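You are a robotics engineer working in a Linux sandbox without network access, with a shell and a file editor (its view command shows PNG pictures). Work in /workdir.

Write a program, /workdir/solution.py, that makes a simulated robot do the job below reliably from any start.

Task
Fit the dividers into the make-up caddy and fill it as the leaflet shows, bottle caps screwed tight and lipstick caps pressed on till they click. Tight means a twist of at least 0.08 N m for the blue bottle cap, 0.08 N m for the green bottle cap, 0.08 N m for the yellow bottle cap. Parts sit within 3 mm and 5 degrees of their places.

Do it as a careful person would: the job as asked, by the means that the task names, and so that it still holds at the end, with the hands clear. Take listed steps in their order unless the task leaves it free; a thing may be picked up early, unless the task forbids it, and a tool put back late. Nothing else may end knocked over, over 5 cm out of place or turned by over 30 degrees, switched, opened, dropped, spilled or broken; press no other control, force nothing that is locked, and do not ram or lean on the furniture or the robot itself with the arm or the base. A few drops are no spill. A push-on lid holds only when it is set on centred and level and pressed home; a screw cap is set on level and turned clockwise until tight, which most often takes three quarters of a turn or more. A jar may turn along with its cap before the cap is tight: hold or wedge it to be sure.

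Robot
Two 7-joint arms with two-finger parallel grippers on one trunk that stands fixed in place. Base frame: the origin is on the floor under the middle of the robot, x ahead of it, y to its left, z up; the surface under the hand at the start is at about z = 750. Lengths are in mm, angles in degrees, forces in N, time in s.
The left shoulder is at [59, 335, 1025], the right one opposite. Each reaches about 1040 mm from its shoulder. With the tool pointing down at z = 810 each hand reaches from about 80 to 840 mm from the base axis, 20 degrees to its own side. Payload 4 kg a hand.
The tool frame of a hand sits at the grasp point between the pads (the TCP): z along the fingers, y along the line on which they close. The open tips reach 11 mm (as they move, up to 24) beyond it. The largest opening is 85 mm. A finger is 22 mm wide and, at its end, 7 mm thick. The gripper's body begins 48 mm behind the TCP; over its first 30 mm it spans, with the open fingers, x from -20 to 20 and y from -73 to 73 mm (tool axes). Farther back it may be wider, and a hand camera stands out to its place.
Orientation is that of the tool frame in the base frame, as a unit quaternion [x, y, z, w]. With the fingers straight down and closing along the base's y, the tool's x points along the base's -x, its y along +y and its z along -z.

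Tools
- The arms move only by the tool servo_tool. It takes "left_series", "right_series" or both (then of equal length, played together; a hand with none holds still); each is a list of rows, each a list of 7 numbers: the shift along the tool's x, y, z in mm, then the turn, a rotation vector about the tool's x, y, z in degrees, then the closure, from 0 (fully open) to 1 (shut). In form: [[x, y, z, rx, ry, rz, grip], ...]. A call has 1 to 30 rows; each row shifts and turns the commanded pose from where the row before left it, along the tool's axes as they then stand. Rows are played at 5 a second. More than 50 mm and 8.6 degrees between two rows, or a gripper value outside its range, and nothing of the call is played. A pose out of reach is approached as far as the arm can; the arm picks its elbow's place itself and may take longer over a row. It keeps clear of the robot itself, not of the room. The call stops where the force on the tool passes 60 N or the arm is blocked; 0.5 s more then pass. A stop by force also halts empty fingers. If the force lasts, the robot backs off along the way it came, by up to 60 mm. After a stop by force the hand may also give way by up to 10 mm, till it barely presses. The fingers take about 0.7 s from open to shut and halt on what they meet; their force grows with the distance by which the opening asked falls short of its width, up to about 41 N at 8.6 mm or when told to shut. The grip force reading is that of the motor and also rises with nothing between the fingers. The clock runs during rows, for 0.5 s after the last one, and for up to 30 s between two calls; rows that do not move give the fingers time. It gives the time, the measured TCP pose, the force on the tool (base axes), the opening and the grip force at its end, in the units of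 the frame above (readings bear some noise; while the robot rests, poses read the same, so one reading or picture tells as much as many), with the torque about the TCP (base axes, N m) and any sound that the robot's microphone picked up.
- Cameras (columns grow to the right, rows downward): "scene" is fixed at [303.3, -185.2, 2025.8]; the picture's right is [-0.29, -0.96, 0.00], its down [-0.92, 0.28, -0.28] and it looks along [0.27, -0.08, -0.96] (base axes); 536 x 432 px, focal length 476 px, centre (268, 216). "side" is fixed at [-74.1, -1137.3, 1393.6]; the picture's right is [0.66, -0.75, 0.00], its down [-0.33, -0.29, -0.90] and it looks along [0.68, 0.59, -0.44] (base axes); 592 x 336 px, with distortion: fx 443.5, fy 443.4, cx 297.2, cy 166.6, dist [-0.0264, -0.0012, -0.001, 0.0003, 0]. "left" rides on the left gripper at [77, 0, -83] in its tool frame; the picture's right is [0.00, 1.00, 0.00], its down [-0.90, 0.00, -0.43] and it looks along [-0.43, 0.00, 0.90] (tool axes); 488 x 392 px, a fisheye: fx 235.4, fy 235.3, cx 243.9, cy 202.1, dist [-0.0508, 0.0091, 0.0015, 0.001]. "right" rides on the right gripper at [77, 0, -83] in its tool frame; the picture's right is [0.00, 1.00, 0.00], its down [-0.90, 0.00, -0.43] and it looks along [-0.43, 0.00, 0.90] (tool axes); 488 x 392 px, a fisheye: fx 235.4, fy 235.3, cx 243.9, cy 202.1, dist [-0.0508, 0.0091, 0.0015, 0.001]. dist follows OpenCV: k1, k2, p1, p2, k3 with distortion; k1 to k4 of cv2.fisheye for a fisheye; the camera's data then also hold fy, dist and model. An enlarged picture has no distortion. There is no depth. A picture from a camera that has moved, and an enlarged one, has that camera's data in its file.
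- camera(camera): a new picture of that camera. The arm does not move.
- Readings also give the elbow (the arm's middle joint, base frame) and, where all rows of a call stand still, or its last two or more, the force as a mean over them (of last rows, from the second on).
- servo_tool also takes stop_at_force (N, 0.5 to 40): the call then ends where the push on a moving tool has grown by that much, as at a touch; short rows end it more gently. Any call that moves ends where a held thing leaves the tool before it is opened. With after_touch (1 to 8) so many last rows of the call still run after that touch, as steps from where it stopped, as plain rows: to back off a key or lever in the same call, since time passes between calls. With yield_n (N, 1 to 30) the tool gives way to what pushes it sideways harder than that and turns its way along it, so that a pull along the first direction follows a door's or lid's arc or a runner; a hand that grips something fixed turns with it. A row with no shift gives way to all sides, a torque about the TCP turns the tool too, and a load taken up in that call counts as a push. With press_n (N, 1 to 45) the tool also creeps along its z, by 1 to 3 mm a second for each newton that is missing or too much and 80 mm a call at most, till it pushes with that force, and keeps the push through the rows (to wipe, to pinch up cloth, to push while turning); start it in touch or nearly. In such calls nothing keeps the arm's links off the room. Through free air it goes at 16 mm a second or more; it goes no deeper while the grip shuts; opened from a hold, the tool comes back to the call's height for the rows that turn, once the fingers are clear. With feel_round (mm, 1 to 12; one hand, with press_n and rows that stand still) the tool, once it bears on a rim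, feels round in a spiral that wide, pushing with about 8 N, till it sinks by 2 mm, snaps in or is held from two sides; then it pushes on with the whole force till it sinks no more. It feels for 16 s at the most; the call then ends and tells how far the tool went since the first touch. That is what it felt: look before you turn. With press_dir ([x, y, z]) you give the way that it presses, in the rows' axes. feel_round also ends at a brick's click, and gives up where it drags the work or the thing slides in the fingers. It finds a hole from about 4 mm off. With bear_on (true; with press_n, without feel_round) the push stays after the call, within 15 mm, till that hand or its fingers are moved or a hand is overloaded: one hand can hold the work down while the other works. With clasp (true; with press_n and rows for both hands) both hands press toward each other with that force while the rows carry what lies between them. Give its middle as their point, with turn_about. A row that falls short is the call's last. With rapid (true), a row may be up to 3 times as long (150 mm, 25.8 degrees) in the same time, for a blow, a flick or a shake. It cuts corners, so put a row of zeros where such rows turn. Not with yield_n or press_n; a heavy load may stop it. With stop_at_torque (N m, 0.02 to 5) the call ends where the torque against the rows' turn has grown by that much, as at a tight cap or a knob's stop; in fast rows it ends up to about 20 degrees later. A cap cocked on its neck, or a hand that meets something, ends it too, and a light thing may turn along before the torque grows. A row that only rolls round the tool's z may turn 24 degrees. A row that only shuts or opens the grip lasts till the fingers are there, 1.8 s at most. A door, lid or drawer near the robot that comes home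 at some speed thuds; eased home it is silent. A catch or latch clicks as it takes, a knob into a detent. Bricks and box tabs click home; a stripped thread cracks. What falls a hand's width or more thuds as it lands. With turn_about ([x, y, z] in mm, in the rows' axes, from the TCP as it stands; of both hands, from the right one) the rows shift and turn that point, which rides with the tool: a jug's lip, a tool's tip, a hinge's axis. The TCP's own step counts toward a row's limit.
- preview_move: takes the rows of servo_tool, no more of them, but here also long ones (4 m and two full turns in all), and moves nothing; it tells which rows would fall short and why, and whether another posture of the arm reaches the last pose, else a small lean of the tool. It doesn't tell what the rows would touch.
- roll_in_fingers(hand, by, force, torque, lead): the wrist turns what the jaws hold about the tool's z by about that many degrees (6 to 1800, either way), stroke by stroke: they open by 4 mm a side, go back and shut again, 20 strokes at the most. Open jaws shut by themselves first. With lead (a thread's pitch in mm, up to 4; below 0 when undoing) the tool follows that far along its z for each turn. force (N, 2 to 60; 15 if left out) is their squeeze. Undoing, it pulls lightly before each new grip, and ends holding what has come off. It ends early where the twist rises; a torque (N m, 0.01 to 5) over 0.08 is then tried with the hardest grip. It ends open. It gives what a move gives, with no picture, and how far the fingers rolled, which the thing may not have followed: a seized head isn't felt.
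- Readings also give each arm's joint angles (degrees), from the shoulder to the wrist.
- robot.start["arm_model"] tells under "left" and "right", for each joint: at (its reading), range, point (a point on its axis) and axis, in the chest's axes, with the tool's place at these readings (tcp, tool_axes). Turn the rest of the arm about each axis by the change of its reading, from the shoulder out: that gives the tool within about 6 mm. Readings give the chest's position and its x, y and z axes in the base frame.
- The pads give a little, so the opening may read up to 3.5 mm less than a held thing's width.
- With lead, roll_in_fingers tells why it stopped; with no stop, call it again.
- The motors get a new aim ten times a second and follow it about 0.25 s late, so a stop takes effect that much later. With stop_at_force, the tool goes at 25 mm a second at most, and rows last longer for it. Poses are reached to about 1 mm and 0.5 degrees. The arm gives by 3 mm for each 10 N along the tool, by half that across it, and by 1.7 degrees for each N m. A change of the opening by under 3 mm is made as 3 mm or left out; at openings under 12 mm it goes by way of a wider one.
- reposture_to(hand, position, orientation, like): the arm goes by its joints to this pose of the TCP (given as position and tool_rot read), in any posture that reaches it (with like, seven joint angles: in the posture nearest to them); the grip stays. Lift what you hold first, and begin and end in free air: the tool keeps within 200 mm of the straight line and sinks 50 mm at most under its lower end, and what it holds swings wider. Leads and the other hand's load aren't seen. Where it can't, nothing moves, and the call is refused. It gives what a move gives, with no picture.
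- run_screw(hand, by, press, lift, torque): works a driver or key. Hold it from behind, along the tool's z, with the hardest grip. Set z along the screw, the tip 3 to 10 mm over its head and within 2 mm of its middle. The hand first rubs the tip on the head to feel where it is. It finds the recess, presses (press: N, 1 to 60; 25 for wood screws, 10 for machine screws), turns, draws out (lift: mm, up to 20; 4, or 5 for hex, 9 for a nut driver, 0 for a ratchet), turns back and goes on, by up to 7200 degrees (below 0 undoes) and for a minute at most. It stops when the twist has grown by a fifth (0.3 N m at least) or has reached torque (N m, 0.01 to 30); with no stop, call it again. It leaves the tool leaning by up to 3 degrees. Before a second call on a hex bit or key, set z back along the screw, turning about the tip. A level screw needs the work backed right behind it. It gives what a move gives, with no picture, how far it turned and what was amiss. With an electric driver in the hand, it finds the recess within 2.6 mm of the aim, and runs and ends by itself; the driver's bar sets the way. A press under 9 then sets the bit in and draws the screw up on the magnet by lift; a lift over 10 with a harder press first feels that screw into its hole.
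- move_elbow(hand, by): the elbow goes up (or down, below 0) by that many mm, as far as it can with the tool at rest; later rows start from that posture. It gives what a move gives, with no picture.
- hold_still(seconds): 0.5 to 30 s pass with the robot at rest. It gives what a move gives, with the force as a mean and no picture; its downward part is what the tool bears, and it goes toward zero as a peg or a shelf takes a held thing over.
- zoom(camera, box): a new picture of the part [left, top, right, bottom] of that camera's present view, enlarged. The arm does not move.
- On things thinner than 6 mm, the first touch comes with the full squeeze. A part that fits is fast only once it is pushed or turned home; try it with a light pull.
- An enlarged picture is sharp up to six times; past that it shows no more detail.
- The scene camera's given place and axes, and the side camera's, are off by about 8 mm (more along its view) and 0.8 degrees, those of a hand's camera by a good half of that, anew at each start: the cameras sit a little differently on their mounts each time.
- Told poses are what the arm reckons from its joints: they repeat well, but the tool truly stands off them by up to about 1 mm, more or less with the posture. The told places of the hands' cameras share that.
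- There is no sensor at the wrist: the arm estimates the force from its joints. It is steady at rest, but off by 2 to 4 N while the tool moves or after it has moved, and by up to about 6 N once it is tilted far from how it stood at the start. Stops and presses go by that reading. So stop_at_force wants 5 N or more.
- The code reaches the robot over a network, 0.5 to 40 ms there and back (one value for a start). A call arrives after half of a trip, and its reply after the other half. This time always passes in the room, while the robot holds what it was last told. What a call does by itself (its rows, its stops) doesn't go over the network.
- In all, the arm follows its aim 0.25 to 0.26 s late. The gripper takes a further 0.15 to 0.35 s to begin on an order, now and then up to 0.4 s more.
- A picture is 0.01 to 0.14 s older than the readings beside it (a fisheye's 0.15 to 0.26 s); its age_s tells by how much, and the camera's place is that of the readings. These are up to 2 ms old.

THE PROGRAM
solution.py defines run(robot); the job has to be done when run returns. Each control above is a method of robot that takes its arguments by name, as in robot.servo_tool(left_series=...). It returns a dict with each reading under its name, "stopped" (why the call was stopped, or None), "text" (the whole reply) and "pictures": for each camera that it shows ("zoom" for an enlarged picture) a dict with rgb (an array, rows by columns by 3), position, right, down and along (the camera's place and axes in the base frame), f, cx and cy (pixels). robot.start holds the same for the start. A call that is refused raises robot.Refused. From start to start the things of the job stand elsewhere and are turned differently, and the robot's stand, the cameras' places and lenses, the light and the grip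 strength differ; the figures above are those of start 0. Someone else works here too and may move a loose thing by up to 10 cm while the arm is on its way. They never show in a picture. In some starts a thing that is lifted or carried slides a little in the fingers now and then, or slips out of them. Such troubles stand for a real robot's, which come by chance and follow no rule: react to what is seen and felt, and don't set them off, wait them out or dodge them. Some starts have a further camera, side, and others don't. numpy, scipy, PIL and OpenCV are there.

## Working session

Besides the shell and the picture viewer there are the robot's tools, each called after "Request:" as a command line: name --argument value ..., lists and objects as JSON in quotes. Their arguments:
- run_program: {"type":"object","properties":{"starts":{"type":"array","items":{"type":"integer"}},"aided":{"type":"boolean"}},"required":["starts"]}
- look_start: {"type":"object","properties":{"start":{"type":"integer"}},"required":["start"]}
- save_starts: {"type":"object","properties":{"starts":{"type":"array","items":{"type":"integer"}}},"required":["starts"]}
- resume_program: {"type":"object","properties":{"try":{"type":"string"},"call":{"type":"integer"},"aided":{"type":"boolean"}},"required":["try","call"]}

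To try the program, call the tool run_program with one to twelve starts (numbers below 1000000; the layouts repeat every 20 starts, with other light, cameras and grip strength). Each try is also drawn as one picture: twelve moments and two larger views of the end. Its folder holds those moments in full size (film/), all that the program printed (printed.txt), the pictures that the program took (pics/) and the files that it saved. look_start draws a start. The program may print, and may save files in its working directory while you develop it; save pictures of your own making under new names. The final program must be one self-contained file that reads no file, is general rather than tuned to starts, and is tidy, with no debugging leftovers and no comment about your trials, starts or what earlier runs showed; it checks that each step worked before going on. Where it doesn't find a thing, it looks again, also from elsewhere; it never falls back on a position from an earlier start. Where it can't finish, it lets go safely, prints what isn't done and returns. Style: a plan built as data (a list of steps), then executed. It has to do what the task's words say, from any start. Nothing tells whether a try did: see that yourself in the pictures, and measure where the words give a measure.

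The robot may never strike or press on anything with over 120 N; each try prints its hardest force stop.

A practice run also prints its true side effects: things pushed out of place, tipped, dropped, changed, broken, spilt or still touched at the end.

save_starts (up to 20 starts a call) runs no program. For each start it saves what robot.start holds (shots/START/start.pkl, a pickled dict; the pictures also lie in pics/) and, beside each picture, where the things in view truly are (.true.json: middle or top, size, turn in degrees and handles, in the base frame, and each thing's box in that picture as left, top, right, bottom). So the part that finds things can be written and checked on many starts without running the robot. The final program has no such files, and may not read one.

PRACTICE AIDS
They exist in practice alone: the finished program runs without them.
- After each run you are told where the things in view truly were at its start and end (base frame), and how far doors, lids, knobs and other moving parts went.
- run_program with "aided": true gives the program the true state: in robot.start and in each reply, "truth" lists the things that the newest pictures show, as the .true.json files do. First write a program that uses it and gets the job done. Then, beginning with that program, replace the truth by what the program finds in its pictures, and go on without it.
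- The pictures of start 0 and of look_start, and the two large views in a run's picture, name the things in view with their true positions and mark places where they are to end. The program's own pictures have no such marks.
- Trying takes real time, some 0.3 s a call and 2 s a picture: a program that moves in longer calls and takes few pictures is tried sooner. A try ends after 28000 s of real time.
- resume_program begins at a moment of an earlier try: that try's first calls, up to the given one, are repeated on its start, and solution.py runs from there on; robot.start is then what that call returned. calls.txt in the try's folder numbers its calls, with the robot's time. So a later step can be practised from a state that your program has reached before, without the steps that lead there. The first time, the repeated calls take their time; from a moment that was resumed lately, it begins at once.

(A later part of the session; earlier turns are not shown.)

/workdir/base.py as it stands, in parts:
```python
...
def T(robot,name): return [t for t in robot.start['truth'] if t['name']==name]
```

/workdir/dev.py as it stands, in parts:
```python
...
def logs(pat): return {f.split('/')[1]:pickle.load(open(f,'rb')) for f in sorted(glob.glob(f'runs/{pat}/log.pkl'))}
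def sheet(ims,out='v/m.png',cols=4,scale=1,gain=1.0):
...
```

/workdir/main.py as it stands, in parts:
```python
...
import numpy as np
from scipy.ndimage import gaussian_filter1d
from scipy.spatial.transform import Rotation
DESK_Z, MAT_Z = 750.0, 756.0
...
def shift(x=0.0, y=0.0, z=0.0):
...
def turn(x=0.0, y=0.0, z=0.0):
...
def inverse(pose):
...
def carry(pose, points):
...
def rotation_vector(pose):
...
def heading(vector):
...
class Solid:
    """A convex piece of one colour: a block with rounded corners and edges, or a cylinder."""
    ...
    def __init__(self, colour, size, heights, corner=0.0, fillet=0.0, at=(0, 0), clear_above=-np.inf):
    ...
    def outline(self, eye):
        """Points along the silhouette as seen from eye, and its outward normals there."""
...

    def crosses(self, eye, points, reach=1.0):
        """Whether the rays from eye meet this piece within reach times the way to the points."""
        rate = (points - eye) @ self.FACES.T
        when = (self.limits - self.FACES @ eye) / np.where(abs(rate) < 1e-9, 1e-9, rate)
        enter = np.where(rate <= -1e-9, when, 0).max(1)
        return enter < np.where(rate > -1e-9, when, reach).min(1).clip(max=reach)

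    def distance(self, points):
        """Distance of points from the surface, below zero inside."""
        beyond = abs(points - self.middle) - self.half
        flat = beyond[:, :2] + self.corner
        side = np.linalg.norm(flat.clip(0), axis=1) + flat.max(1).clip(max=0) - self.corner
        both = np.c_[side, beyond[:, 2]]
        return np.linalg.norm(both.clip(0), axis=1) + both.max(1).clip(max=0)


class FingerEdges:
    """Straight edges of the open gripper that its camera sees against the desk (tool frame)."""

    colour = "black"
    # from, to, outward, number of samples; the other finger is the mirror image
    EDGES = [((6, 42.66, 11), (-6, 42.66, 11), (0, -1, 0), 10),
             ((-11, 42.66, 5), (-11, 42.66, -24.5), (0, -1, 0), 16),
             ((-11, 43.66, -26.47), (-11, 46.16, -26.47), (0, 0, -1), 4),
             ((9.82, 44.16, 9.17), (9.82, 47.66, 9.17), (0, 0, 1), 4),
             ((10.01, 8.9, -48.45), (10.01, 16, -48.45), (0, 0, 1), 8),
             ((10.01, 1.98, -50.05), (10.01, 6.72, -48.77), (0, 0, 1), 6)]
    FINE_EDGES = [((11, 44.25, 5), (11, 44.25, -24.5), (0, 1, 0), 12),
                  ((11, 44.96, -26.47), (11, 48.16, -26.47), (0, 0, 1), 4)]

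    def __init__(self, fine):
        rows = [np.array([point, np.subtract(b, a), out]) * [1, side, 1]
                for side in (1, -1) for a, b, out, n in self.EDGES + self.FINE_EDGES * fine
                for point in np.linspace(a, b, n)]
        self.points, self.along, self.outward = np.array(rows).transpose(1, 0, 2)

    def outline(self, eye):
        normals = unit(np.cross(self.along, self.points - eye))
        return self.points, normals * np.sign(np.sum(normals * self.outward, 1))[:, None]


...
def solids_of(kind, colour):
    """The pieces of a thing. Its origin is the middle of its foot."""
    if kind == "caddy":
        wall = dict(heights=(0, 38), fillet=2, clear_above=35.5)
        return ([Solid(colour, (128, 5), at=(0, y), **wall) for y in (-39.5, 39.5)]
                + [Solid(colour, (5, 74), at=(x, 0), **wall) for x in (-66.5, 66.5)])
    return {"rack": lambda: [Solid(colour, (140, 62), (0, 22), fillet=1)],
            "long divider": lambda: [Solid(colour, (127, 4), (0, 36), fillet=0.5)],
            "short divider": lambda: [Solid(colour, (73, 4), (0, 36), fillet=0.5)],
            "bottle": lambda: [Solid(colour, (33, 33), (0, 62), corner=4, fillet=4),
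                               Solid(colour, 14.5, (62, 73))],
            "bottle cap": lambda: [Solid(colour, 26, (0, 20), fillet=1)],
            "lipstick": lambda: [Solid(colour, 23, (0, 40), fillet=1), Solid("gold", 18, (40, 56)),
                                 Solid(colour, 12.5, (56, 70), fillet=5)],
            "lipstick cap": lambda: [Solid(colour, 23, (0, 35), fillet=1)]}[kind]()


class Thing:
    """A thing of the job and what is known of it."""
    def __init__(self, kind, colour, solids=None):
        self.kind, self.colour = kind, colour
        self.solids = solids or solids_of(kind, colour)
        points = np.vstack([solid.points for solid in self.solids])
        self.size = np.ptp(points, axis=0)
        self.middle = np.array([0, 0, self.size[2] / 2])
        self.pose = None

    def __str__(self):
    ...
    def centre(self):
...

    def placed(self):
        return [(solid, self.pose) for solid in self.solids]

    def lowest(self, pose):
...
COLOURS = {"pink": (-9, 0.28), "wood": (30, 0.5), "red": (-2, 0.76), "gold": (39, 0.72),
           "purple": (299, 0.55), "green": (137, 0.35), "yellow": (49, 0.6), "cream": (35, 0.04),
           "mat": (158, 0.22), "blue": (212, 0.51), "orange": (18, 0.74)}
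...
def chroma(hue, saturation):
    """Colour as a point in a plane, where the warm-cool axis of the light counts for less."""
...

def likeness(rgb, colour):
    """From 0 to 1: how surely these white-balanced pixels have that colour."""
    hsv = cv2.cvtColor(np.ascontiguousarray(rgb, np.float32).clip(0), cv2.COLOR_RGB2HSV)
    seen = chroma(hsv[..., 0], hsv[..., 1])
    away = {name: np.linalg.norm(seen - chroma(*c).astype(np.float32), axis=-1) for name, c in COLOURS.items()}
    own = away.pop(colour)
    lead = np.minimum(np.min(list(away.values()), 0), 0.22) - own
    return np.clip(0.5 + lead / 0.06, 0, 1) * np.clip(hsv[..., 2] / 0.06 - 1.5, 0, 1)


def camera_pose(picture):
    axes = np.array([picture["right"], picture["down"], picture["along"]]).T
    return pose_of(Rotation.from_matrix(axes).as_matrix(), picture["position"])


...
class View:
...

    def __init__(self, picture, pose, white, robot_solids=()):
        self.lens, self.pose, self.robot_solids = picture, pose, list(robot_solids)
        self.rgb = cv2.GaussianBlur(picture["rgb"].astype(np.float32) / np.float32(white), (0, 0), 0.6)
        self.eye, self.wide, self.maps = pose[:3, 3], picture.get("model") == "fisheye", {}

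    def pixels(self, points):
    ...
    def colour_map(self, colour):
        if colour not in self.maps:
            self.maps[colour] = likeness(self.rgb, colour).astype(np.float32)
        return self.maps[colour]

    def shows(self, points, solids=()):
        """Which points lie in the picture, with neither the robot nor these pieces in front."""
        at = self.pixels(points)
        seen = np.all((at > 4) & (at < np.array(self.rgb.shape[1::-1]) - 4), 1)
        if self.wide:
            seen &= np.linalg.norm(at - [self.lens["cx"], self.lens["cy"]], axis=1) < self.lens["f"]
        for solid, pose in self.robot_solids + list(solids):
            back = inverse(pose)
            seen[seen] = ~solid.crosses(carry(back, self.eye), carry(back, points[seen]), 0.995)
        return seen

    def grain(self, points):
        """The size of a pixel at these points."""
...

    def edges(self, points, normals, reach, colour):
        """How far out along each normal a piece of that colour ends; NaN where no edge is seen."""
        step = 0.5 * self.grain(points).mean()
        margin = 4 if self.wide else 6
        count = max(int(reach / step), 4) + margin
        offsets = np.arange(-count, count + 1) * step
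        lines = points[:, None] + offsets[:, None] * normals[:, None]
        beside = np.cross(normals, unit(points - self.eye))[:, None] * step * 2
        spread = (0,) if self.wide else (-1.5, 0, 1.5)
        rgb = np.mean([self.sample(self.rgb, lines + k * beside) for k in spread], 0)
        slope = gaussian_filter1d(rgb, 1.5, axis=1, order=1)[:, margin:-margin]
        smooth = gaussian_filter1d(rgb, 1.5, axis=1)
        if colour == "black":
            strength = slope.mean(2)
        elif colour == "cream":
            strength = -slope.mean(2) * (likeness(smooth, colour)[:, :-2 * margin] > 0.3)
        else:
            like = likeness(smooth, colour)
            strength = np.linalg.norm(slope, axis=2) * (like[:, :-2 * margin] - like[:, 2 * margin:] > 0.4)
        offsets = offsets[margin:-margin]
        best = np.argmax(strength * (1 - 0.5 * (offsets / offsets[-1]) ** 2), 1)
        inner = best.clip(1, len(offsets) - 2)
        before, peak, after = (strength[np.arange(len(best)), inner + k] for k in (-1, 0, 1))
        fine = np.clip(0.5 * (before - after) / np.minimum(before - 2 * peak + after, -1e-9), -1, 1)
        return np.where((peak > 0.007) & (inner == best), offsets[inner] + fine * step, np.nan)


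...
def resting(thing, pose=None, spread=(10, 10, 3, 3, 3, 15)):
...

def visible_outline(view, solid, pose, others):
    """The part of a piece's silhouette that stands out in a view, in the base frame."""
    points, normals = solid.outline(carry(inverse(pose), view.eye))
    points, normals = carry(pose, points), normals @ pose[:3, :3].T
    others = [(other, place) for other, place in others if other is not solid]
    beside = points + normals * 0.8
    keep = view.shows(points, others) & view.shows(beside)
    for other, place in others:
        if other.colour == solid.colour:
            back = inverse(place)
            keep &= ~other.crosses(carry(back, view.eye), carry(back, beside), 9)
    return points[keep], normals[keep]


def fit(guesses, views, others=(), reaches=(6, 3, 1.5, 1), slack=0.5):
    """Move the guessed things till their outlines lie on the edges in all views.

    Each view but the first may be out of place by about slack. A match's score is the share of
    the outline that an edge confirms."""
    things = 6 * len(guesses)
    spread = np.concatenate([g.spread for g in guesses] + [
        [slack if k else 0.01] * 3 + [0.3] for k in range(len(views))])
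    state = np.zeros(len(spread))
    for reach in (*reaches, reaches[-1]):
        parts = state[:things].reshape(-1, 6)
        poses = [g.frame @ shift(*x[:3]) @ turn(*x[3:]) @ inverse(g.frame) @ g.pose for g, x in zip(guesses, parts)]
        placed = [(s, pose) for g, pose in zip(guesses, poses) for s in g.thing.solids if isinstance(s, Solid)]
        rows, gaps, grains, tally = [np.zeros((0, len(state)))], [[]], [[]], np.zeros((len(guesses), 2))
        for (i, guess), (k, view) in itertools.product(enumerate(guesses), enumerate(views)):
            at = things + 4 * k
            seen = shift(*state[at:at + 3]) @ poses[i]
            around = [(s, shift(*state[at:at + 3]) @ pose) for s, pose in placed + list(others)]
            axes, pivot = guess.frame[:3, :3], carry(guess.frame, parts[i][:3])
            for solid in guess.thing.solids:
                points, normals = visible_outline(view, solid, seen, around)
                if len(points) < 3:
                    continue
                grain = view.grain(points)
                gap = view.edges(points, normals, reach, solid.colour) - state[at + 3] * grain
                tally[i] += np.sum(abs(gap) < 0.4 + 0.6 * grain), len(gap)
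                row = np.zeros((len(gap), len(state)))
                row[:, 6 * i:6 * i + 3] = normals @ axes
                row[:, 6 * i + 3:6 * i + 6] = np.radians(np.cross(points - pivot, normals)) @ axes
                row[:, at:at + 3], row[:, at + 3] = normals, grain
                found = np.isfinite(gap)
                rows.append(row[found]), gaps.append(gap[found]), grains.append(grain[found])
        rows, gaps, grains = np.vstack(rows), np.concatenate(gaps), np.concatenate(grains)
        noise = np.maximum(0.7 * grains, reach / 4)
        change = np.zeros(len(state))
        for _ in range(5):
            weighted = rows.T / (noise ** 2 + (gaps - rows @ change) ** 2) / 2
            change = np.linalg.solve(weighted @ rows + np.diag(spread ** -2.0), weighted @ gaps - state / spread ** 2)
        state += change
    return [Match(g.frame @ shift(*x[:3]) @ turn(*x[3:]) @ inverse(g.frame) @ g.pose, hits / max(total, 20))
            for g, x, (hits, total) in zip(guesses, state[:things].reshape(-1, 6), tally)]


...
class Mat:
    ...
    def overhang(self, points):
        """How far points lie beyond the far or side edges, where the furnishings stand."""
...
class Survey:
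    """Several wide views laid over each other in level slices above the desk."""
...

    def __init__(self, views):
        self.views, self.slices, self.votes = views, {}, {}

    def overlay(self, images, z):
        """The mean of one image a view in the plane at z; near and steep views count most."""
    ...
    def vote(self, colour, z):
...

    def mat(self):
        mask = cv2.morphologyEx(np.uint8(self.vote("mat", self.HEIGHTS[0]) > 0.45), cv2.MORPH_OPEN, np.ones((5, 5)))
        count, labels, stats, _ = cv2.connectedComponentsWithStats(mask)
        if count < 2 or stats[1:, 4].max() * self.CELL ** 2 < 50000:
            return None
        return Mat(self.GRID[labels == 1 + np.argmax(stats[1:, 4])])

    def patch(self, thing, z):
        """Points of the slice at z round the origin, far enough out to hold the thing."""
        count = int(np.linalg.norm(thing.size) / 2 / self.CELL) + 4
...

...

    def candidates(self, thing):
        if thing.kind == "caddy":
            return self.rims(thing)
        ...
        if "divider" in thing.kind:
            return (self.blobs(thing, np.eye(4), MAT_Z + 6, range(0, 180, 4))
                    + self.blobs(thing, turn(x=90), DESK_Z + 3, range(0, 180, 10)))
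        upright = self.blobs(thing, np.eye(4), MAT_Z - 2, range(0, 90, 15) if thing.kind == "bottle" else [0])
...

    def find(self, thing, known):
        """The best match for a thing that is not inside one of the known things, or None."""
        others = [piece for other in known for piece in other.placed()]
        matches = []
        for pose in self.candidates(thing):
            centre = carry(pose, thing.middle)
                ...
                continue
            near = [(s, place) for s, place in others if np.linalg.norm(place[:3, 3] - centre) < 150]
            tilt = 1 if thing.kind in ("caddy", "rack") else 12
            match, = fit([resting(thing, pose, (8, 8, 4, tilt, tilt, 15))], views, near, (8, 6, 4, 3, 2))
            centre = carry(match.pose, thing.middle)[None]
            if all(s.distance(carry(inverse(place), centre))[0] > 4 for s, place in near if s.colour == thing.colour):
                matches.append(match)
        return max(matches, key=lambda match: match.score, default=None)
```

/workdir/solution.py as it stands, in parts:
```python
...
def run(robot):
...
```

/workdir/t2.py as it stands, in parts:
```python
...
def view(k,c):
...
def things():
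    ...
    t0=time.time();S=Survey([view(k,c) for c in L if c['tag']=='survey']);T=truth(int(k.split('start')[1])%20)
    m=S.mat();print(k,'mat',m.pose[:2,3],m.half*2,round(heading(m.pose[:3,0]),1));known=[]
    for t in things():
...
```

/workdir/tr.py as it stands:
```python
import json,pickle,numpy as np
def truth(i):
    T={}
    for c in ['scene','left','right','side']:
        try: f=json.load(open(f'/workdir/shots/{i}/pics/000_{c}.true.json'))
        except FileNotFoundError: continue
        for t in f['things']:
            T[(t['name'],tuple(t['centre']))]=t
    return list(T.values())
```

View /workdir/v/m.png

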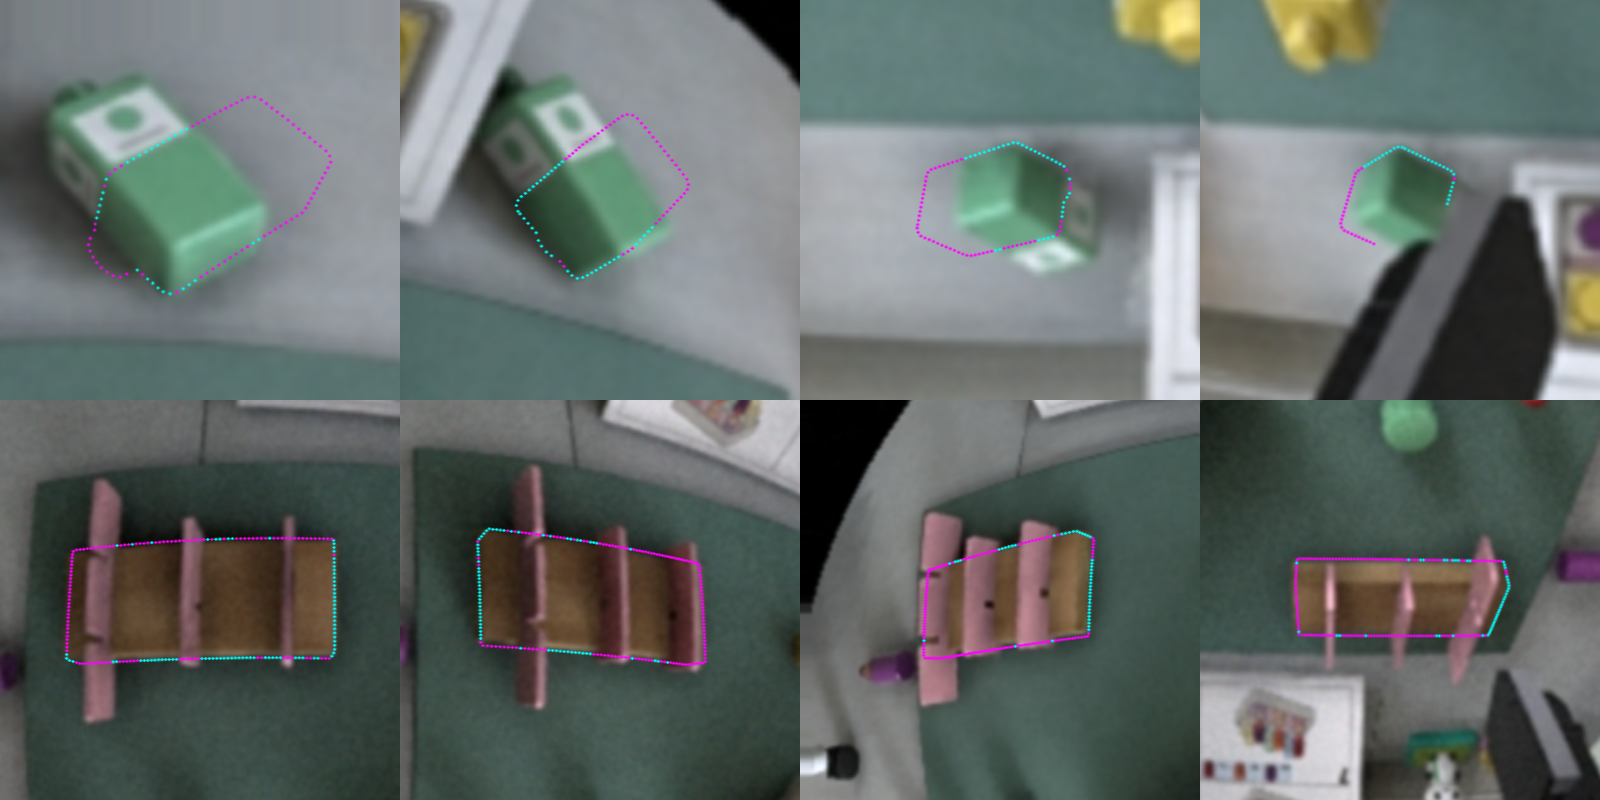

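```bash
cd /workdir && python3 - <<'E'
import re
s=open('src/c_search.py').read()
a=s.index('    def patch(self');b=s.index('    def candidates(self')
s=s[:a]+'''    def windows(self, image, cells, thing, z):
        """For each cell the square of an image round it that can hold the thing, as a row;
        and the points of such a square at the origin."""
        count = int(np.linalg.norm(thing.size) / 2 / self.CELL) + 4
        x, y = np.mgrid[-count:count + 1, -count:count + 1] * self.CELL
        rows = sliding_window_view(np.pad(np.float32(image), count), x.shape)[cells].reshape(-1, x.size)
        return rows, np.c_[x.ravel(), y.ravel(), np.full(x.size, z)]

    @staticmethod
    def peaks(scores, places, poses, count):
        """The best few distinct poses from a table of scores by place and by orientation."""
        least, found = max(0.05, 0.4 * scores.max(initial=0)), []
        while len(found) < count and scores.max(initial=0) > least:
            i, k = np.unravel_index(np.argmax(scores), scores.shape)
            found.append(shift(*places[i]) @ poses[k])
            alike = [np.linalg.norm(rotation_vector(inverse(poses[k]) @ pose)) < 50 for pose in poses]
            scores[np.ix_(np.linalg.norm(places - places[i], axis=1) < 30, alike)] = 0
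        return found

    def blobs(self, thing, attitude, foot, yaws):
        """Likely poses of a thing in one attitude: its colour fills the inside, but not a shell."""
        rest = attitude @ shift(*-thing.middle)
        poses = [turn(z=yaw) @ shift(z=foot - thing.lowest(rest)) @ rest for yaw in yaws]
        strongest = np.max([self.vote(thing.colour, z) for z in self.HEIGHTS], 0)
        cells = cv2.dilate(np.float32(strongest), np.ones((7, 7))) > 0.55
        scores, volume = 0, 1e-6
        for z in self.HEIGHTS:
            rows, points = self.windows(self.vote(thing.colour, z), cells, thing, z)
            local = np.vstack([carry(inverse(pose), points) for pose in poses])
            depth = np.min([solid.distance(local) for solid in thing.solids], 0)
            bare = (local[:, 2] < thing.plain[0]) | (local[:, 2] > thing.plain[1])
            inside = np.float32((depth < 0) & bare).reshape(len(poses), -1)
            shell = np.float32((depth > 4) & (depth < 9) & (z > foot)).reshape(len(poses), -1)
            scores, volume = scores + rows @ inside.T - 0.8 * (rows * rows * rows) @ shell.T, volume + inside.sum(1)
        return self.peaks(scores / volume, self.GRID[cells], poses, 6)

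    def rims(self, caddy):
        """Likely poses of the caddy: its rim is a rectangle of thin bright lines."""
        lights = [np.log(view.rgb.min(2) + 0.1) for view in self.views]
        ridges = [np.tanh(8 * (light - cv2.GaussianBlur(light, (0, 0), 3))) for light in lights]
        x, y = np.mgrid[-28:29, -28:29] * self.CELL
        points, found = np.c_[x.ravel(), y.ravel(), np.full(x.size, 30)], []
        for foot in (DESK_Z, MAT_Z):
            ridge, scores = self.overlay(ridges, foot + 36), []
            poses = [shift(z=foot) @ turn(z=yaw) for yaw in range(0, 180, 4)]
            for pose in poses:
                walls = [np.float32(s.distance(points @ pose[:3, :3]) < 0).reshape(x.shape) for s in caddy.solids]
                sides = [cv2.filter2D(ridge, -1, wall / wall.sum()).ravel() for wall in walls]
                scores.append(np.mean(sides, 0) + np.min(sides, 0))
            found += self.peaks(np.transpose(scores), self.GRID.reshape(-1, 2), poses, 2)
        return found

'''+s[b:]
s=s.replace("thing.plain","thing.band")
open('src/c_search.py','w').write(s)
s=open('src/a_geometry.py').read()
s=s.replace("from scipy.ndimage","from numpy.lib.stride_tricks import sliding_window_view\nfrom scipy.ndimage")
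s=s.replace("        self.pose = None\n","        self.band = {\"bottle\": (33, 56), \"lipstick\": (40, 56)}.get(kind, (0, 0))  # label or sleeve\n        self.pose = None\n")
open('src/a_geometry.py','w').write(s)
E
cat src/[a-z]_*.py > main.py && cat > t3.py <<'E'
from t2 import *
import itertools
res={}
for k in ('009_start15','011_start8','011_start12'):
    L=logs(k)[k]
    S=Survey([view(k,c) for c in L if c['tag']=='survey'])
    kn=[]
    for t in things()[2:5]: t.pose=S.find(t,kn).pose;kn.append(t)
    r=Thing('rack','wood');p=S.find(r,kn).pose;p[2,3]=756
    V=sorted(S.views,key=lambda v:v.grain(p[:3,3]))[:5]
    print(carry(inverse(p),[t.pose[:3,3] for t in kn]))
    for d in itertools.product((132,136,140),(54,57,60),(14,17,20)):
        r=Thing('rack','wood',[Solid('wood',d[:2],(0,d[2]),fillet=1)])
        res[d]=res.get(d,0)+fit([resting(r,p,(8,8,.1,.1,.1,5))],V,[x for t in kn for x in t.placed()],(4,2))[0].score/3
print(sorted(res.items(),key=lambda x:-x[1])[:4])
E
python3 t3.py; python3 t2.py
```

```text
[[ 48.6  -0.9   6.1]
 [-47.5  -1.1   7.7]
 [  1.9  -0.5   7.6]]
[[ 47.    0.9   6.3]
 [ -2.1   1.9   9.8]
 [-49.    1.6   7.7]]
[[ -44.7  -25.5   11.4]
 [   3.7   -0.2    9.2]
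 [-376.  -195.7   24.1]]
[((140, 57, 17), np.float64(0.8155971016850676)), ((140, 60, 14), np.float64(0.8073561919351119)), ((140, 57, 14), np.float64(0.7896578693911265)), ((140, 57, 20), np.float64(0.7776671656923643))]
009_start11 mat [608.3 -25.4] [321.2 698.4] 2.1
   cream caddy 0.96 [0.3 0.  2.2] tilt 0.4 0 yaw 0.2
   wood rack 0.51 [673.7 222.9 764.4] 753.5
   pink long divider 0.87 [ 2.6 -1.8  1.3] tilt 1.5 0 yaw 0.1
   pink short divider 0.91 [ 2.4 -1.6 -0. ] tilt 1.3 0 yaw -0.0
   pink short divider 0.88 [ 2.  -1.2  1.5] tilt 0.8 0 yaw -0.3
   green bottle 0.55 [ 1.5 -0.5  0.6] tilt 1.5 0 yaw 2.1
   green bottle cap 0.74 [ 2.  -0.5 -0.9] tilt 0.4 0 yaw 0
   yellow bottle 0.81 [ 2.1 -2.   1.9] tilt 0.5 0 yaw -0.2
   red lipstick cap 0.96 [ 0.7 -0.7  1.8] tilt 1.2 0 yaw 0
   orange lipstick 0.79 [ 3.8 -0.1 -0.6] tilt 92.3 90 yaw 0
   orange lipstick cap 0.76 [ 0.5 -0.9  1.9] tilt 0.7 0 yaw 0
   purple lipstick 0.63 [ 1.3 -1.1  1.4] tilt 1.0 0 yaw 0
   purple lipstick cap 0.79 [ 2.1 -1.4  1.1] tilt 9.5 0 yaw 0
  time 50.1
009_start15 mat [630.  -88.5] [318. 699.] 0.0
   wood rack 0.53 [705.8 156.3 763.3] 752.4
   green bottle 0.56 [-27.6   5.1   5.3] tilt 80.3 90 yaw 4.9
   green bottle cap 0.84 [-0.4 -0.5 -0.8] tilt 5.1 0 yaw 0
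  time 38.9
009_start2 mat [632.  -13.7] [321.3 700. ] 2.8
   wood rack 0.5 [696.  233.6 763.2] 752.2
   green bottle 0.63 [-1.3  0.4  0.5] tilt 0.9 0 yaw -0.4
   green bottle cap 0.79 [-0.2 -0.7 -0.1] tilt 3.5 0 yaw 0
   red lipstick 0.64 [-0.  -0.  -0.4] tilt 0.3 0 yaw 0
   red lipstick cap 0.96 [ 0.9 -1.3 -0.2] tilt 7.2 0 yaw 0
   purple lipstick 0.56 [-0.6  0.6 -1.1] tilt 0.8 0 yaw 0
   purple lipstick cap 0.79 [-0.   0.2  1.1] tilt 3.9 0 yaw 0
  time 42.3
011_start10 mat [594.  69.] [318. 696.] 0.0
   wood rack 0.48 [669.  312.6 765.3] 754.3
   pink long divider 0.39 [ 27.4 -96.4   0.2] tilt 1.5 0 yaw 0.3
   pink short divider 0.33 [ 34.7  69.1 -18. ] tilt 103.5 0 yaw -14.5
   blue bottle cap 0.89 [ 0.7 -0.3  0.7] tilt 3.6 0 yaw 0
   green bottle cap 0.9 [ 1.2 -1.3 -0.8] tilt 3.4 0 yaw 0
   yellow bottle cap 0.91 [0.7 0.5 0.3] tilt 29.8 22 yaw 0
   red lipstick 0.63 [ 0.1 -1.1  0.8] tilt 0.1 0 yaw 0
   red lipstick cap 0.64 [-0.7  1.   2.4] tilt 9.0 0 yaw 0
   orange lipstick cap 0.87 [ 0.1 -1.1  1.7] tilt 2.7 0 yaw 0
   purple lipstick 0.61 [ 0.4 -1.2  0.8] tilt 0.1 0 yaw 0
   purple lipstick cap 0.69 [ 1.9 -0.3  1.9] tilt 5.7 0 yaw 0
  time 56.8
011_start12 mat [651.8  15. ] [320.1 698. ] 1.7
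   wood rack 0.55 [720.6 260.2 764.1] 753.1
   pink long divider 0.45 [ 29.5 -95.    0. ] tilt 0.8 0 yaw -0.6
   pink short divider 0.48 [ 222.5 -324.7  -21.3] tilt 101.5 0 yaw -3.2
   blue bottle cap 0.89 [-0.3  0.4  0.6] tilt 10.0 0 yaw 0
   green bottle 0.56 [ 3.9 -0.  -2.3] tilt 5.8 0 yaw -2.1
   green bottle cap 0.89 [-0.2  0.7  0.2] tilt 3.4 0 yaw 0
   yellow bottle cap 0.89 [ 0.   0.1 -0.1] tilt 3.8 0 yaw 0
   purple lipstick 0.57 [-0.3 -0.1 -0.5] tilt 0.5 0 yaw 0
  time 49.3
011_start13 mat [622.7 -54.2] [320.5 700.1] 2.7
   wood rack 0.54 [686.6 193.5 763.1] 752.1
   pink long divider 0.89 [-1.2  1.2 -1.5] tilt 0.2 0 yaw -0.5
   blue bottle 0.62 [-0.2 -1.2 -0.6] tilt 90.1 90 yaw -0.9
   green bottle cap 0.84 [-1.6 -0.1 -1.3] tilt 1.1 0 yaw 0
   yellow bottle cap 0.94 [-1.9  0.6 -1. ] tilt 1.1 0 yaw 0
   orange lipstick 0.78 [-1.7 -0.1 -1.3] tilt 0.1 0 yaw 0
   purple lipstick 0.61 [-1.2  0.1 -1.8] tilt 0.2 0 yaw 0
  time 52.1
011_start21 mat [616.   24.2] [320.3 699.5] 0.8
   wood rack 0.53 [689.2 272.7 762.4] 751.4
   pink long divider 0.44 [ -0.8  16.1 -12.3] tilt 99.5 0 yaw -0.4
   purple lipstick cap 0.79 [ 0.4  1.9 -0.7] tilt 6.3 0 yaw 0
  time 47.7
011_start5 mat [ 629.7 -142.4] [320.7 701.8] 1.4
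   wood rack 0.55 [699.3 105.8 762.7] 751.7
   green bottle 0.62 [0.8 0.4 0.1] tilt 1.0 0 yaw 1.4
   red lipstick 0.63 [-0.9 -0.1  0.5] tilt 0.3 0 yaw 0
   red lipstick cap 0.44 [ 1.5 -1.3  0.2] tilt 5.1 0 yaw 0
   purple lipstick 0.59 [-1.2  1.  -0.6] tilt 0.9 0 yaw 0
  time 38.5
011_start7 mat [682.5  25.5] [321. 699.] 0.0
   wood rack 0.45 [758.5 271.7 764.1] 753.1
   pink long divider 0.38 [ 27.5 -94.7  -0.9] tilt 0.3 0 yaw 0.3
   pink short divider 0.33 [ 47.2  47.9 -20.2] tilt 66.6 0 yaw -26.3
   blue bottle 0.77 [-1.9  0.6 -0.1] tilt 8.0 11 yaw 0.3
   blue bottle cap 1.0 [ 133.2 -418.    -1.8] tilt 5.6 0 yaw 0
   purple lipstick 0.58 [ 0.1  0.7 -1.8] tilt 0.8 0 yaw 0
   purple lipstick cap 0.67 [-1.4  0.8  0.3] tilt 4.9 0 yaw 0
  time 45.1
011_start8 mat [675.9 -53.7] [320.8 698.5] 2.5
   cream caddy 0.95 [-2.2 -0.2  0.9] tilt 0.3 0 yaw 0.4
   wood rack 0.55 [744.  172.6 761.3] 750.3
   green bottle cap 0.81 [ 0.1  0.  -2.4] tilt 3.5 0 yaw 0
   red lipstick 0.6 [-0.6  0.4 -1.2] tilt 0.4 0 yaw 0
   red lipstick cap 0.83 [-0.4 -0.4 -0.7] tilt 3.2 0 yaw 0
   purple lipstick 0.58 [-0.3 -0.  -0.2] tilt 1.3 0 yaw 0
   purple lipstick cap 0.74 [-1.3  0.2  0.4] tilt 3.4 0 yaw 0
  time 49.8
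```

```bash
cd /workdir && python3 - <<'E'
s=open('src/c_search.py').read()
s=s.replace('''    def candidates(self, thing):''','''    def candidates(self, thing, known):''')
s=s.replace('''            return (self.blobs(thing, np.eye(4), MAT_Z + 6, range(0, 180, 4))
                    + self.blobs(thing, turn(x=90), DESK_Z + 3, range(0, 180, 10)))''','''            grooves = [shift(*rack.centre[:2], MAT_Z + 6) @ turn(z=heading(rack.pose[:, 0])) @ shift(x) @ turn(z=90)
                       for rack in known if rack.kind == "rack" for x in (-48, 0, 48)]
            return grooves + self.blobs(thing, turn(x=90), DESK_Z + 3, range(0, 180, 10))''')
s=s.replace("self.candidates(thing):","self.candidates(thing, known):")
open('src/c_search.py','w').write(s)
s=open('src/a_geometry.py').read()
s=s.replace("(140, 62), (0, 22)","(142, 58), (0, 16)")
open('src/a_geometry.py','w').write(s)
E
cat src/[a-z]_*.py > main.py && cat > t3.py <<'E'
from t2 import *
from draw import *
import cProfile,pstats
ims=[]
for k,t in (('009_start15',Thing('bottle','green')),('011_start7',Thing('bottle cap','blue'))):
  L=logs(k)[k]
  S=Survey([view(k,c) for c in L if c['tag']=='survey'])
  for p in S.candidates(t,[]):
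    c=carry(p,t.middle)
    views=sorted((v for v in S.views if v.shows(c[None])[0]), key=lambda v: v.grain(c))[:5]
    m,=fit([resting(t,p,(8,8,4,12,12,15))],views,(),(8,6,4,3,2));print(c,p[:3,2],carry(m.pose,t.middle),m.pose[:3,2],round(m.score,2),len(views))
  t.pose=S.find(t,[]).pose
  V=sorted((v for v in S.views if v.shows(t.centre[None])[0]),key=lambda v:v.grain(t.centre))
  if t.kind=='bottle':
    p=shift(844,-331,766.5)@turn(z=-30)@turn(y=90)@shift(z=-36)
    p=shift(844,-331,766.5)@turn(z=35)@turn(y=90)@shift(z=-36)
    m,=fit([resting(t,p,(8,8,4,12,12,15))],V[:5],(),(8,6,4,3,2));print(m.score,carry(m.pose,t.middle),m.pose[:3,2]);t.pose=m.pose
  ims+=[overlay(v,[t],scale=5,crop=(t.centre,150)) for v in (V*2)[:5]]
sheet(ims,cols=5)
cProfile.run('[S.find(t,[]) for t in things()[:8]]','v/prof');pstats.Stats('v/prof').sort_stats('cumtime').print_stats(14)
E
python3 t3.py | grep -v '^$' | cut -c1-130
```

```text
[ 828.  -339.   790.5] [0. 0. 1.] [ 829.3 -340.   785.2] [-0.   0.1  1. ] 0.45 5
[558.  147.  790.5] [0. 0. 1.] [563.9 146.5 793.1] [0.1 0.  1. ] 0.17 5
[ 843.  -354.   768.5] [ 0.7 -0.7  0. ] [ 840.8 -357.1  767.1] [ 0.6 -0.8  0. ] 0.5 5
[ 819.  -330.   768.5] [-0.7  0.7  0. ] [ 816.4 -325.9  771.3] [-0.6  0.8  0.2] 0.56 5
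[ 846.  -330.   768.5] [0.9 0.5 0. ] [ 846.8 -331.6  763.3] [ 0.8  0.5 -0. ] 0.45 5
[ 810.  -345.   768.5] [-1.  -0.3  0. ] [ 812.1 -352.   767.5] [-0.8 -0.5  0. ] 0.43 5
[ 825.  -360.   768.5] [-0.3 -1.   0. ] [ 812.5 -352.4  767.4] [-0.8 -0.6  0. ] 0.44 5
[573.  162.  768.5] [0.7 0.7 0. ] [582.1 160.8 770.8] [0.8 0.6 0.2] 0.14 5
0.5285087719298246 [ 846.2 -331.4  764.5] [ 0.8  0.5 -0. ]
[750.  99. 764.] [0. 0. 1.] [751.5 100.2 764.8] [-0.  0.  1.] 0.96 5
[ 912. -357.  764.] [0. 0. 1.] [ 916.7 -358.4  760.8] [0.  0.1 1. ] 0.11 4
[ 903. -327.  764.] [0. 0. 1.] [ 883.9 -317.   759.8] [-0.1  0.1  1. ] 0.35 4
[ 858. -303.  764.] [0. 0. 1.] [ 855.3 -298.1  770. ] [-0.2 -0.   1. ] 0.51 5
[ 948. -324.  764.] [0. 0. 1.] [ 955.3 -326.3  767.8] [-0.  0.  1.] 0.28 2
[753.  99. 765.] [0.3 1.  0. ] [750.9  99.7 764.8] [0.1 1.  0. ] 0.69 5
[753.  99. 765.] [ 0.3 -1.   0. ] [751.2  99.7 764.8] [ 0.3 -1.  -0. ] 0.66 5
[753.  99. 765.] [ 1.  -0.3  0. ] [750.9  99.9 765.2] [ 0.9 -0.3 -0.2] 0.74 5
[ 909. -354.  765.] [0.3 1.  0. ] [ 909.3 -349.7  766.9] [0.2 1.  0.2] 0.17 4
[ 948. -324.  765.] [0.3 1.  0. ] [ 953.6 -327.4  768.4] [ 0.2  1.  -0. ] 0.29 2
[ 948. -324.  765.] [ 0.3 -1.   0. ] [ 953.9 -326.6  768.4] [ 0.2 -1.  -0. ] 0.29 2
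Thu Dec 24 07:07:38 2026    v/prof
         4516479 function calls (4516469 primitive calls) in 23.827 seconds
   Ordered by: cumulative time
   List reduced from 271 to 14 due to restriction <14>
   ncalls  tottime  percall  cumtime  percall filename:lineno(function)
        1    0.000    0.000   23.827   23.827 {built-in method builtins.exec}
        1    0.000    0.000   23.827   23.827 <string>:1(<module>)
        8    0.003    0.000   23.789    2.974 /workdir/main.py:533(find)
       60    0.371    0.006   12.144    0.202 /workdir/main.py:349(fit)
        8    0.005    0.001   11.311    1.414 /workdir/main.py:521(candidates)
       10    3.953    0.395    7.367    0.737 /workdir/main.py:488(blobs)
     2526    0.076    0.000    6.375    0.003 /workdir/main.py:335(visible_outline)
     5548    0.616    0.000    5.289    0.001 /workdir/main.py:281(shows)
     2320    0.419    0.000    4.884    0.002 /workdir/main.py:296(edges)
        1    0.088    0.088    3.939    3.939 /workdir/main.py:505(rims)
     2344    0.850    0.000    3.637    0.002 /workdir/main.py:234(likeness)
   229829    3.427    0.000    3.427    0.000 {method 'reduce' of 'numpy.ufunc' objects}
    65468    1.668    0.000    2.814    0.000 /workdir/main.py:113(crosses)
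```

View /workdir/v/m.png

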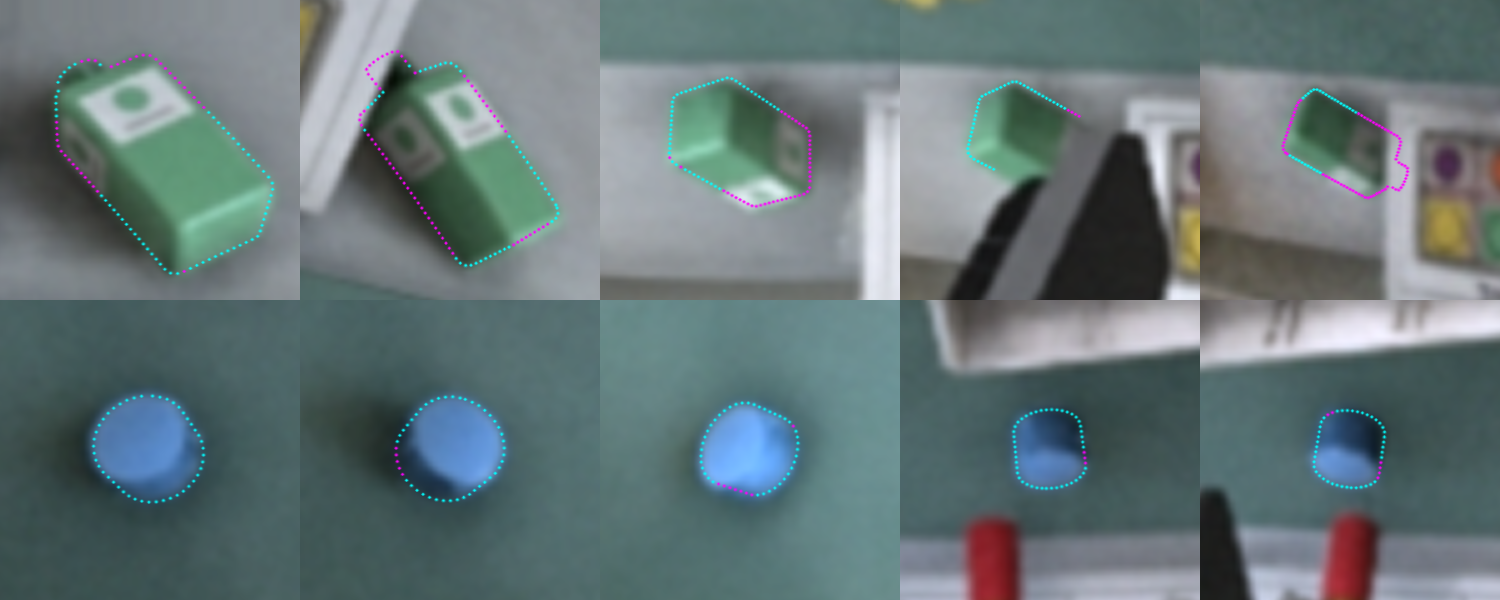

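```bash
cd /workdir && python3 - <<'E'
s=open('src/a_geometry.py').read()
a=s.index('    def crosses(self');b=s.index('    def distance(self')
s=s[:a]+s[b:]
s=s.replace('''class FingerEdges:''','''def blocked(solids, pose, eye, points, reach=0.995):
    """Whether the rays from eye meet any of these pieces within reach times the way to the points."""
    if not solids:
        return np.zeros(len(points), bool)
    faces = Solid.FACES @ pose[:3, :3].T
    rate = (faces @ (points - eye).T + 1e-9)[:, None]
    room = np.array([solid.limits for solid in solids]) - faces @ (eye - pose[:3, 3])
    when = room.T[:, :, None] / rate
    enter, leave = np.where(rate < 0, when, 0).max(0), np.where(rate > 0, when, reach).min(0)
    return np.any(enter < leave.clip(max=reach), 0)


class FingerEdges:''')
s=s.replace('''    def placed(self):
        return [(solid, self.pose) for solid in self.solids]
''','''    def body(self, pose=None):
        return self.solids, self.pose if pose is None else pose

    def in_band(self, local):
        return (local[:, 2] > self.band[0]) & (local[:, 2] < self.band[1])

    def distance(self, local):
        return np.min([solid.distance(local) for solid in self.solids], 0)
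''')
s=s.replace("import itertools\n","import functools\nimport itertools\n")
open('src/a_geometry.py','w').write(s)

s=open('src/b_vision.py').read()
a=s.index('def likeness');b=s.index('def camera_pose')
s=s[:a]+'''@functools.cache
def colour_table(colour):
    """From 0 to 1: how surely a pixel has that colour, by its shares of red and of green."""
    red, green = (np.mgrid[:200, :200] + 0.5) / 200
    hsv = cv2.cvtColor(np.float32(np.dstack([red, green, (1 - red - green).clip(0)])), cv2.COLOR_RGB2HSV)
    seen = chroma(hsv[..., 0], hsv[..., 1])
    away = {name: np.linalg.norm(seen - chroma(*typical), axis=-1) for name, typical in COLOURS.items()}
    own = away.pop(colour)
    lead = np.min(list(away.values()), 0).clip(max=0.22) - own
    return np.float32(np.clip(0.5 + lead / 0.06, 0, 1))


def likeness(rgb, colour):
    red, green, blue = np.moveaxis(rgb, -1, 0)
    total = red + green + blue + 1e-4
    like = colour_table(colour)[np.int32(199.9 * red / total), np.int32(199.9 * green / total)]
    return like * np.clip(total / 0.12 - 1.5, 0, 1)


'''+s[b:]
s=s.replace("robot_solids=()):","hands=()):").replace("self.robot_solids = picture, pose, list(robot_solids)","self.hands = picture, pose, list(hands)")
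s=s.replace("likeness(self.rgb, colour).astype(np.float32)","likeness(self.rgb, colour)")
s=s.replace("def shows(self, points, solids=()):","def shows(self, points, bodies=()):").replace("neither the robot nor these pieces","neither the robot nor these bodies")
s=s.replace('''        for solid, pose in self.robot_solids + list(solids):
            back = inverse(pose)
            seen[seen] = ~solid.crosses(carry(back, self.eye), carry(back, points[seen]), 0.995)
''','''        for solids, pose in self.hands + list(bodies):
            seen[seen] = ~blocked(solids, pose, self.eye, points[seen])
''')
s=s.replace("def edges(self, points, normals, reach, colour):","def edges(self, points, normals, reach, colour, labelled):")
s=s.replace('''ends; NaN where no edge is seen."""''','''ends; NaN where no edge is seen.
        Where the piece is labelled, a strong edge between any colours will do."""''')
s=s.replace('''            strength = np.linalg.norm(slope, axis=2) * (like[:, :-2 * margin] - like[:, 2 * margin:] > 0.4)
''','''            ends = like[:, :-2 * margin] - like[:, 2 * margin:] > 0.4
            strength = np.linalg.norm(slope, axis=2) * np.maximum(ends, 0.25 * labelled[:, None])
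''')
a=s.index('def visible_outline');b=s.index('def fit(')
s=s[:a]+'''def visible_outline(view, solid, pose, bodies):
    """The part of a piece's silhouette that stands out in a view, in the base frame."""
    points, normals = solid.outline(carry(inverse(pose), view.eye))
    points, normals = carry(pose, points), normals @ pose[:3, :3].T
    bodies = [([other for other in solids if other is not solid], place) for solids, place in bodies]
    beside = points + normals * 0.8
    keep = view.shows(points, bodies) & view.shows(beside)
    for solids, place in bodies:
        keep &= ~blocked([other for other in solids if other.colour == solid.colour], place, view.eye, beside, 9)
    return points[keep], normals[keep]


'''+s[b:]
s=s.replace('''        placed = [(s, pose) for g, pose in zip(guesses, poses) for s in g.thing.solids if isinstance(s, Solid)]
''','''        bodies = [g.thing.body(pose) for g, pose in zip(guesses, poses)] + list(others)
''')
s=s.replace("around = [(s, shift(*state[at:at + 3]) @ pose) for s, pose in placed + list(others)]","around = [(solids, shift(*state[at:at + 3]) @ pose) for solids, pose in bodies]")
s=s.replace('''                grain = view.grain(points)
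                gap = view.edges(points, normals, reach, solid.colour) - state[at + 3] * grain
''','''                grain, labelled = view.grain(points), guess.thing.in_band(carry(inverse(seen), points))
                gap = view.edges(points, normals, reach, solid.colour, labelled) - state[at + 3] * grain
''')
s=s.replace("hits / max(total, 20))","hits / max(total, 15 * len(views)))")
open('src/b_vision.py','w').write(s)

s=open('src/c_search.py').read()
s=s.replace('''            depth = np.min([solid.distance(local) for solid in thing.solids], 0)
            bare = (local[:, 2] < thing.band[0]) | (local[:, 2] > thing.band[1])
            inside = np.float32((depth < 0) & bare)''','''            depth = thing.distance(local)
            inside = np.float32((depth < 0) & ~thing.in_band(local))''')
s=s.replace('''        others = [piece for other in known for piece in other.placed()]
''','')
s=s.replace('''            near = [(s, place) for s, place in others if np.linalg.norm(place[:3, 3] - centre) < 150]
''','''            near = [other for other in known if np.linalg.norm(other.centre - centre) < 120]
''')
s=s.replace('''            match, = fit([resting(thing, pose, (8, 8, 4, tilt, tilt, 15))], views, near, (8, 6, 4, 3, 2))
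''','''            match, = fit([resting(thing, pose, (8, 8, 4, tilt, tilt, 15))], views,
                         [other.body() for other in near], (8, 6, 4, 2))
''')
s=s.replace('''            if all(s.distance(carry(inverse(place), centre))[0] > 4 for s, place in near if s.colour == thing.colour):
''','''            if all(o.distance(carry(inverse(o.pose), centre))[0] > 8 for o in near if o.colour == thing.colour):
''')
s=s.replace('''        self.views, self.slices, self.votes = views, {}, {}
''','''        self.views, self.slices, self.votes = views, {}, {}
        self.mat = mat or self.find_mat()
''').replace("def __init__(self, views):","def __init__(self, views, mat=None):").replace("    def mat(self):","    def find_mat(self):")
s=s.replace('''        cells = cv2.dilate(np.float32(strongest), np.ones((7, 7))) > 0.55
''','''        cells = cv2.dilate(np.float32(strongest), np.ones((7, 7))) > 0.55
        cells &= self.mat.overhang(np.dstack([self.GRID, strongest])) < 130
''')
open('src/c_search.py','w').write(s)
E
sed -i 's/\[(s,tool) for s in hand_solids(\(.*\))\[:-1\]\])/[(hand_solids(\1)[:-1],tool)])/; s/m=S.mat()/m=S.mat/; s/>2 or r.score<.65 or abs(t.tilt-x\[.tilt.\])>3/>4 or r.score<.55 or abs(t.tilt-x["tilt"])>10/' t2.py
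cat > draw.py <<'E'
from main import *
from dev import sheet
def overlay(view,things,poses=None,scale=1,gain=150,others=(),crop=None):
    im=np.clip(view.rgb*gain,0,255).astype(np.uint8)
    im=cv2.resize(im,None,fx=scale,fy=scale,interpolation=cv2.INTER_CUBIC)
    poses=poses or [t.pose for t in things]
    placed=[t.body(p) for t,p in zip(things,poses)]+list(others)
    for t,p in zip(things,poses):
        for s in t.solids:
            P,N=visible_outline(view,s,p,placed)
            if len(P)<3: continue
            g=view.edges(P,N,1,s.colour,t.in_band(carry(inverse(p),P)));ok=abs(g)<.4+.6*view.grain(P)
            for u,o in zip(view.pixels(P)*scale,ok): cv2.circle(im,(int(u[0]*16-8),int(u[1]*16-8)),14,(0,255,255) if o else (255,0,255),-1,cv2.LINE_AA,4)
    if crop is not None:
        u=view.pixels(crop[0][None])[0]*scale;r=crop[1]
        im=cv2.getRectSubPix(im,(2*r,2*r),(float(u[0]),float(u[1])))
    return im
E
cat src/[a-z]_*.py > main.py; export OMP_NUM_THREADS=1 OPENBLAS_NUM_THREADS=1; (python3 t2.py 11 15 2 10 12 > v/a.txt 2>&1 &  python3 t2.py 13 21 5 7 8 > v/b.txt 2>&1; wait); cat v/a.txt v/b.txt
```

```text
009_start11 mat [608.4 -25.3] [320.9 698.7] 2.1
   wood rack 0.63 [674.2 221.9 764. ] 756.0
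  time 22.2
009_start15 mat [630.  -88.5] [318. 699.] 0.0
   wood rack 0.62 [705.6 156.7 764.1] 756.1
   green bottle 0.51 [-27.2   5.5   2. ] tilt 87.2 90 yaw 4.0
  time 25.8
009_start2 mat [631.9 -13.8] [321.2 699.9] 2.8
   wood rack 0.62 [696.2 234.9 762.9] 754.9
  time 25.0
011_start10 mat [594.  69.] [318. 696.] 0.0
   wood rack 0.47 [669.2 286.9 763.9] 755.9
   pink long divider 0.35 [ -2.1  20.  -16.7] tilt 100.3 0 yaw 8.3
   pink short divider 0.34 [ 0.1 -1.5  4.3] tilt 1.2 0 yaw -0.2
   pink short divider 0.3 [-0.2 -9.5 -0.6] tilt 5.7 0 yaw 10.9
  time 25.6
011_start12 mat [651.8  14.9] [320.1 697.9] 1.7
   wood rack 0.61 [720.7 262.3 763.4] 755.4
  time 26.0
011_start13 mat [622.6 -54.1] [320.5 699.7] 2.7
   wood rack 0.6 [686.5 195.1 763.1] 755.1
  time 23.4
011_start21 mat [616.   24.2] [320.3 699.5] 0.8
   wood rack 0.59 [689.1 271.  763.1] 755.1
  time 19.8
011_start5 mat [ 629.7 -142.4] [320.7 701.8] 1.4
   wood rack 0.69 [699.1 105.5 763.3] 755.3
   red lipstick cap 0.44 [ 1.9 -1.5 -0. ] tilt 6.0 0 yaw 0
  time 26.8
011_start7 mat [682.5  25.5] [321. 699.] 0.0
   wood rack 0.42 [758.8 246.  762.7] 754.7
   pink long divider 0.35 [ 17.2  17.2 -15. ] tilt 76.0 0 yaw -0.8
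   pink short divider 0.22 [ 24.3  17.8 -25.7] tilt 103.2 0 yaw 10.5
   pink short divider 0.26 [ 2.5 26.8  4.1] tilt 11.5 0 yaw 6.2
  time 23.0
011_start8 mat [676.6 -53.7] [321.2 698.6] 2.6
   wood rack 0.59 [742.3 195.  762.9] 754.9
  time 30.8
```

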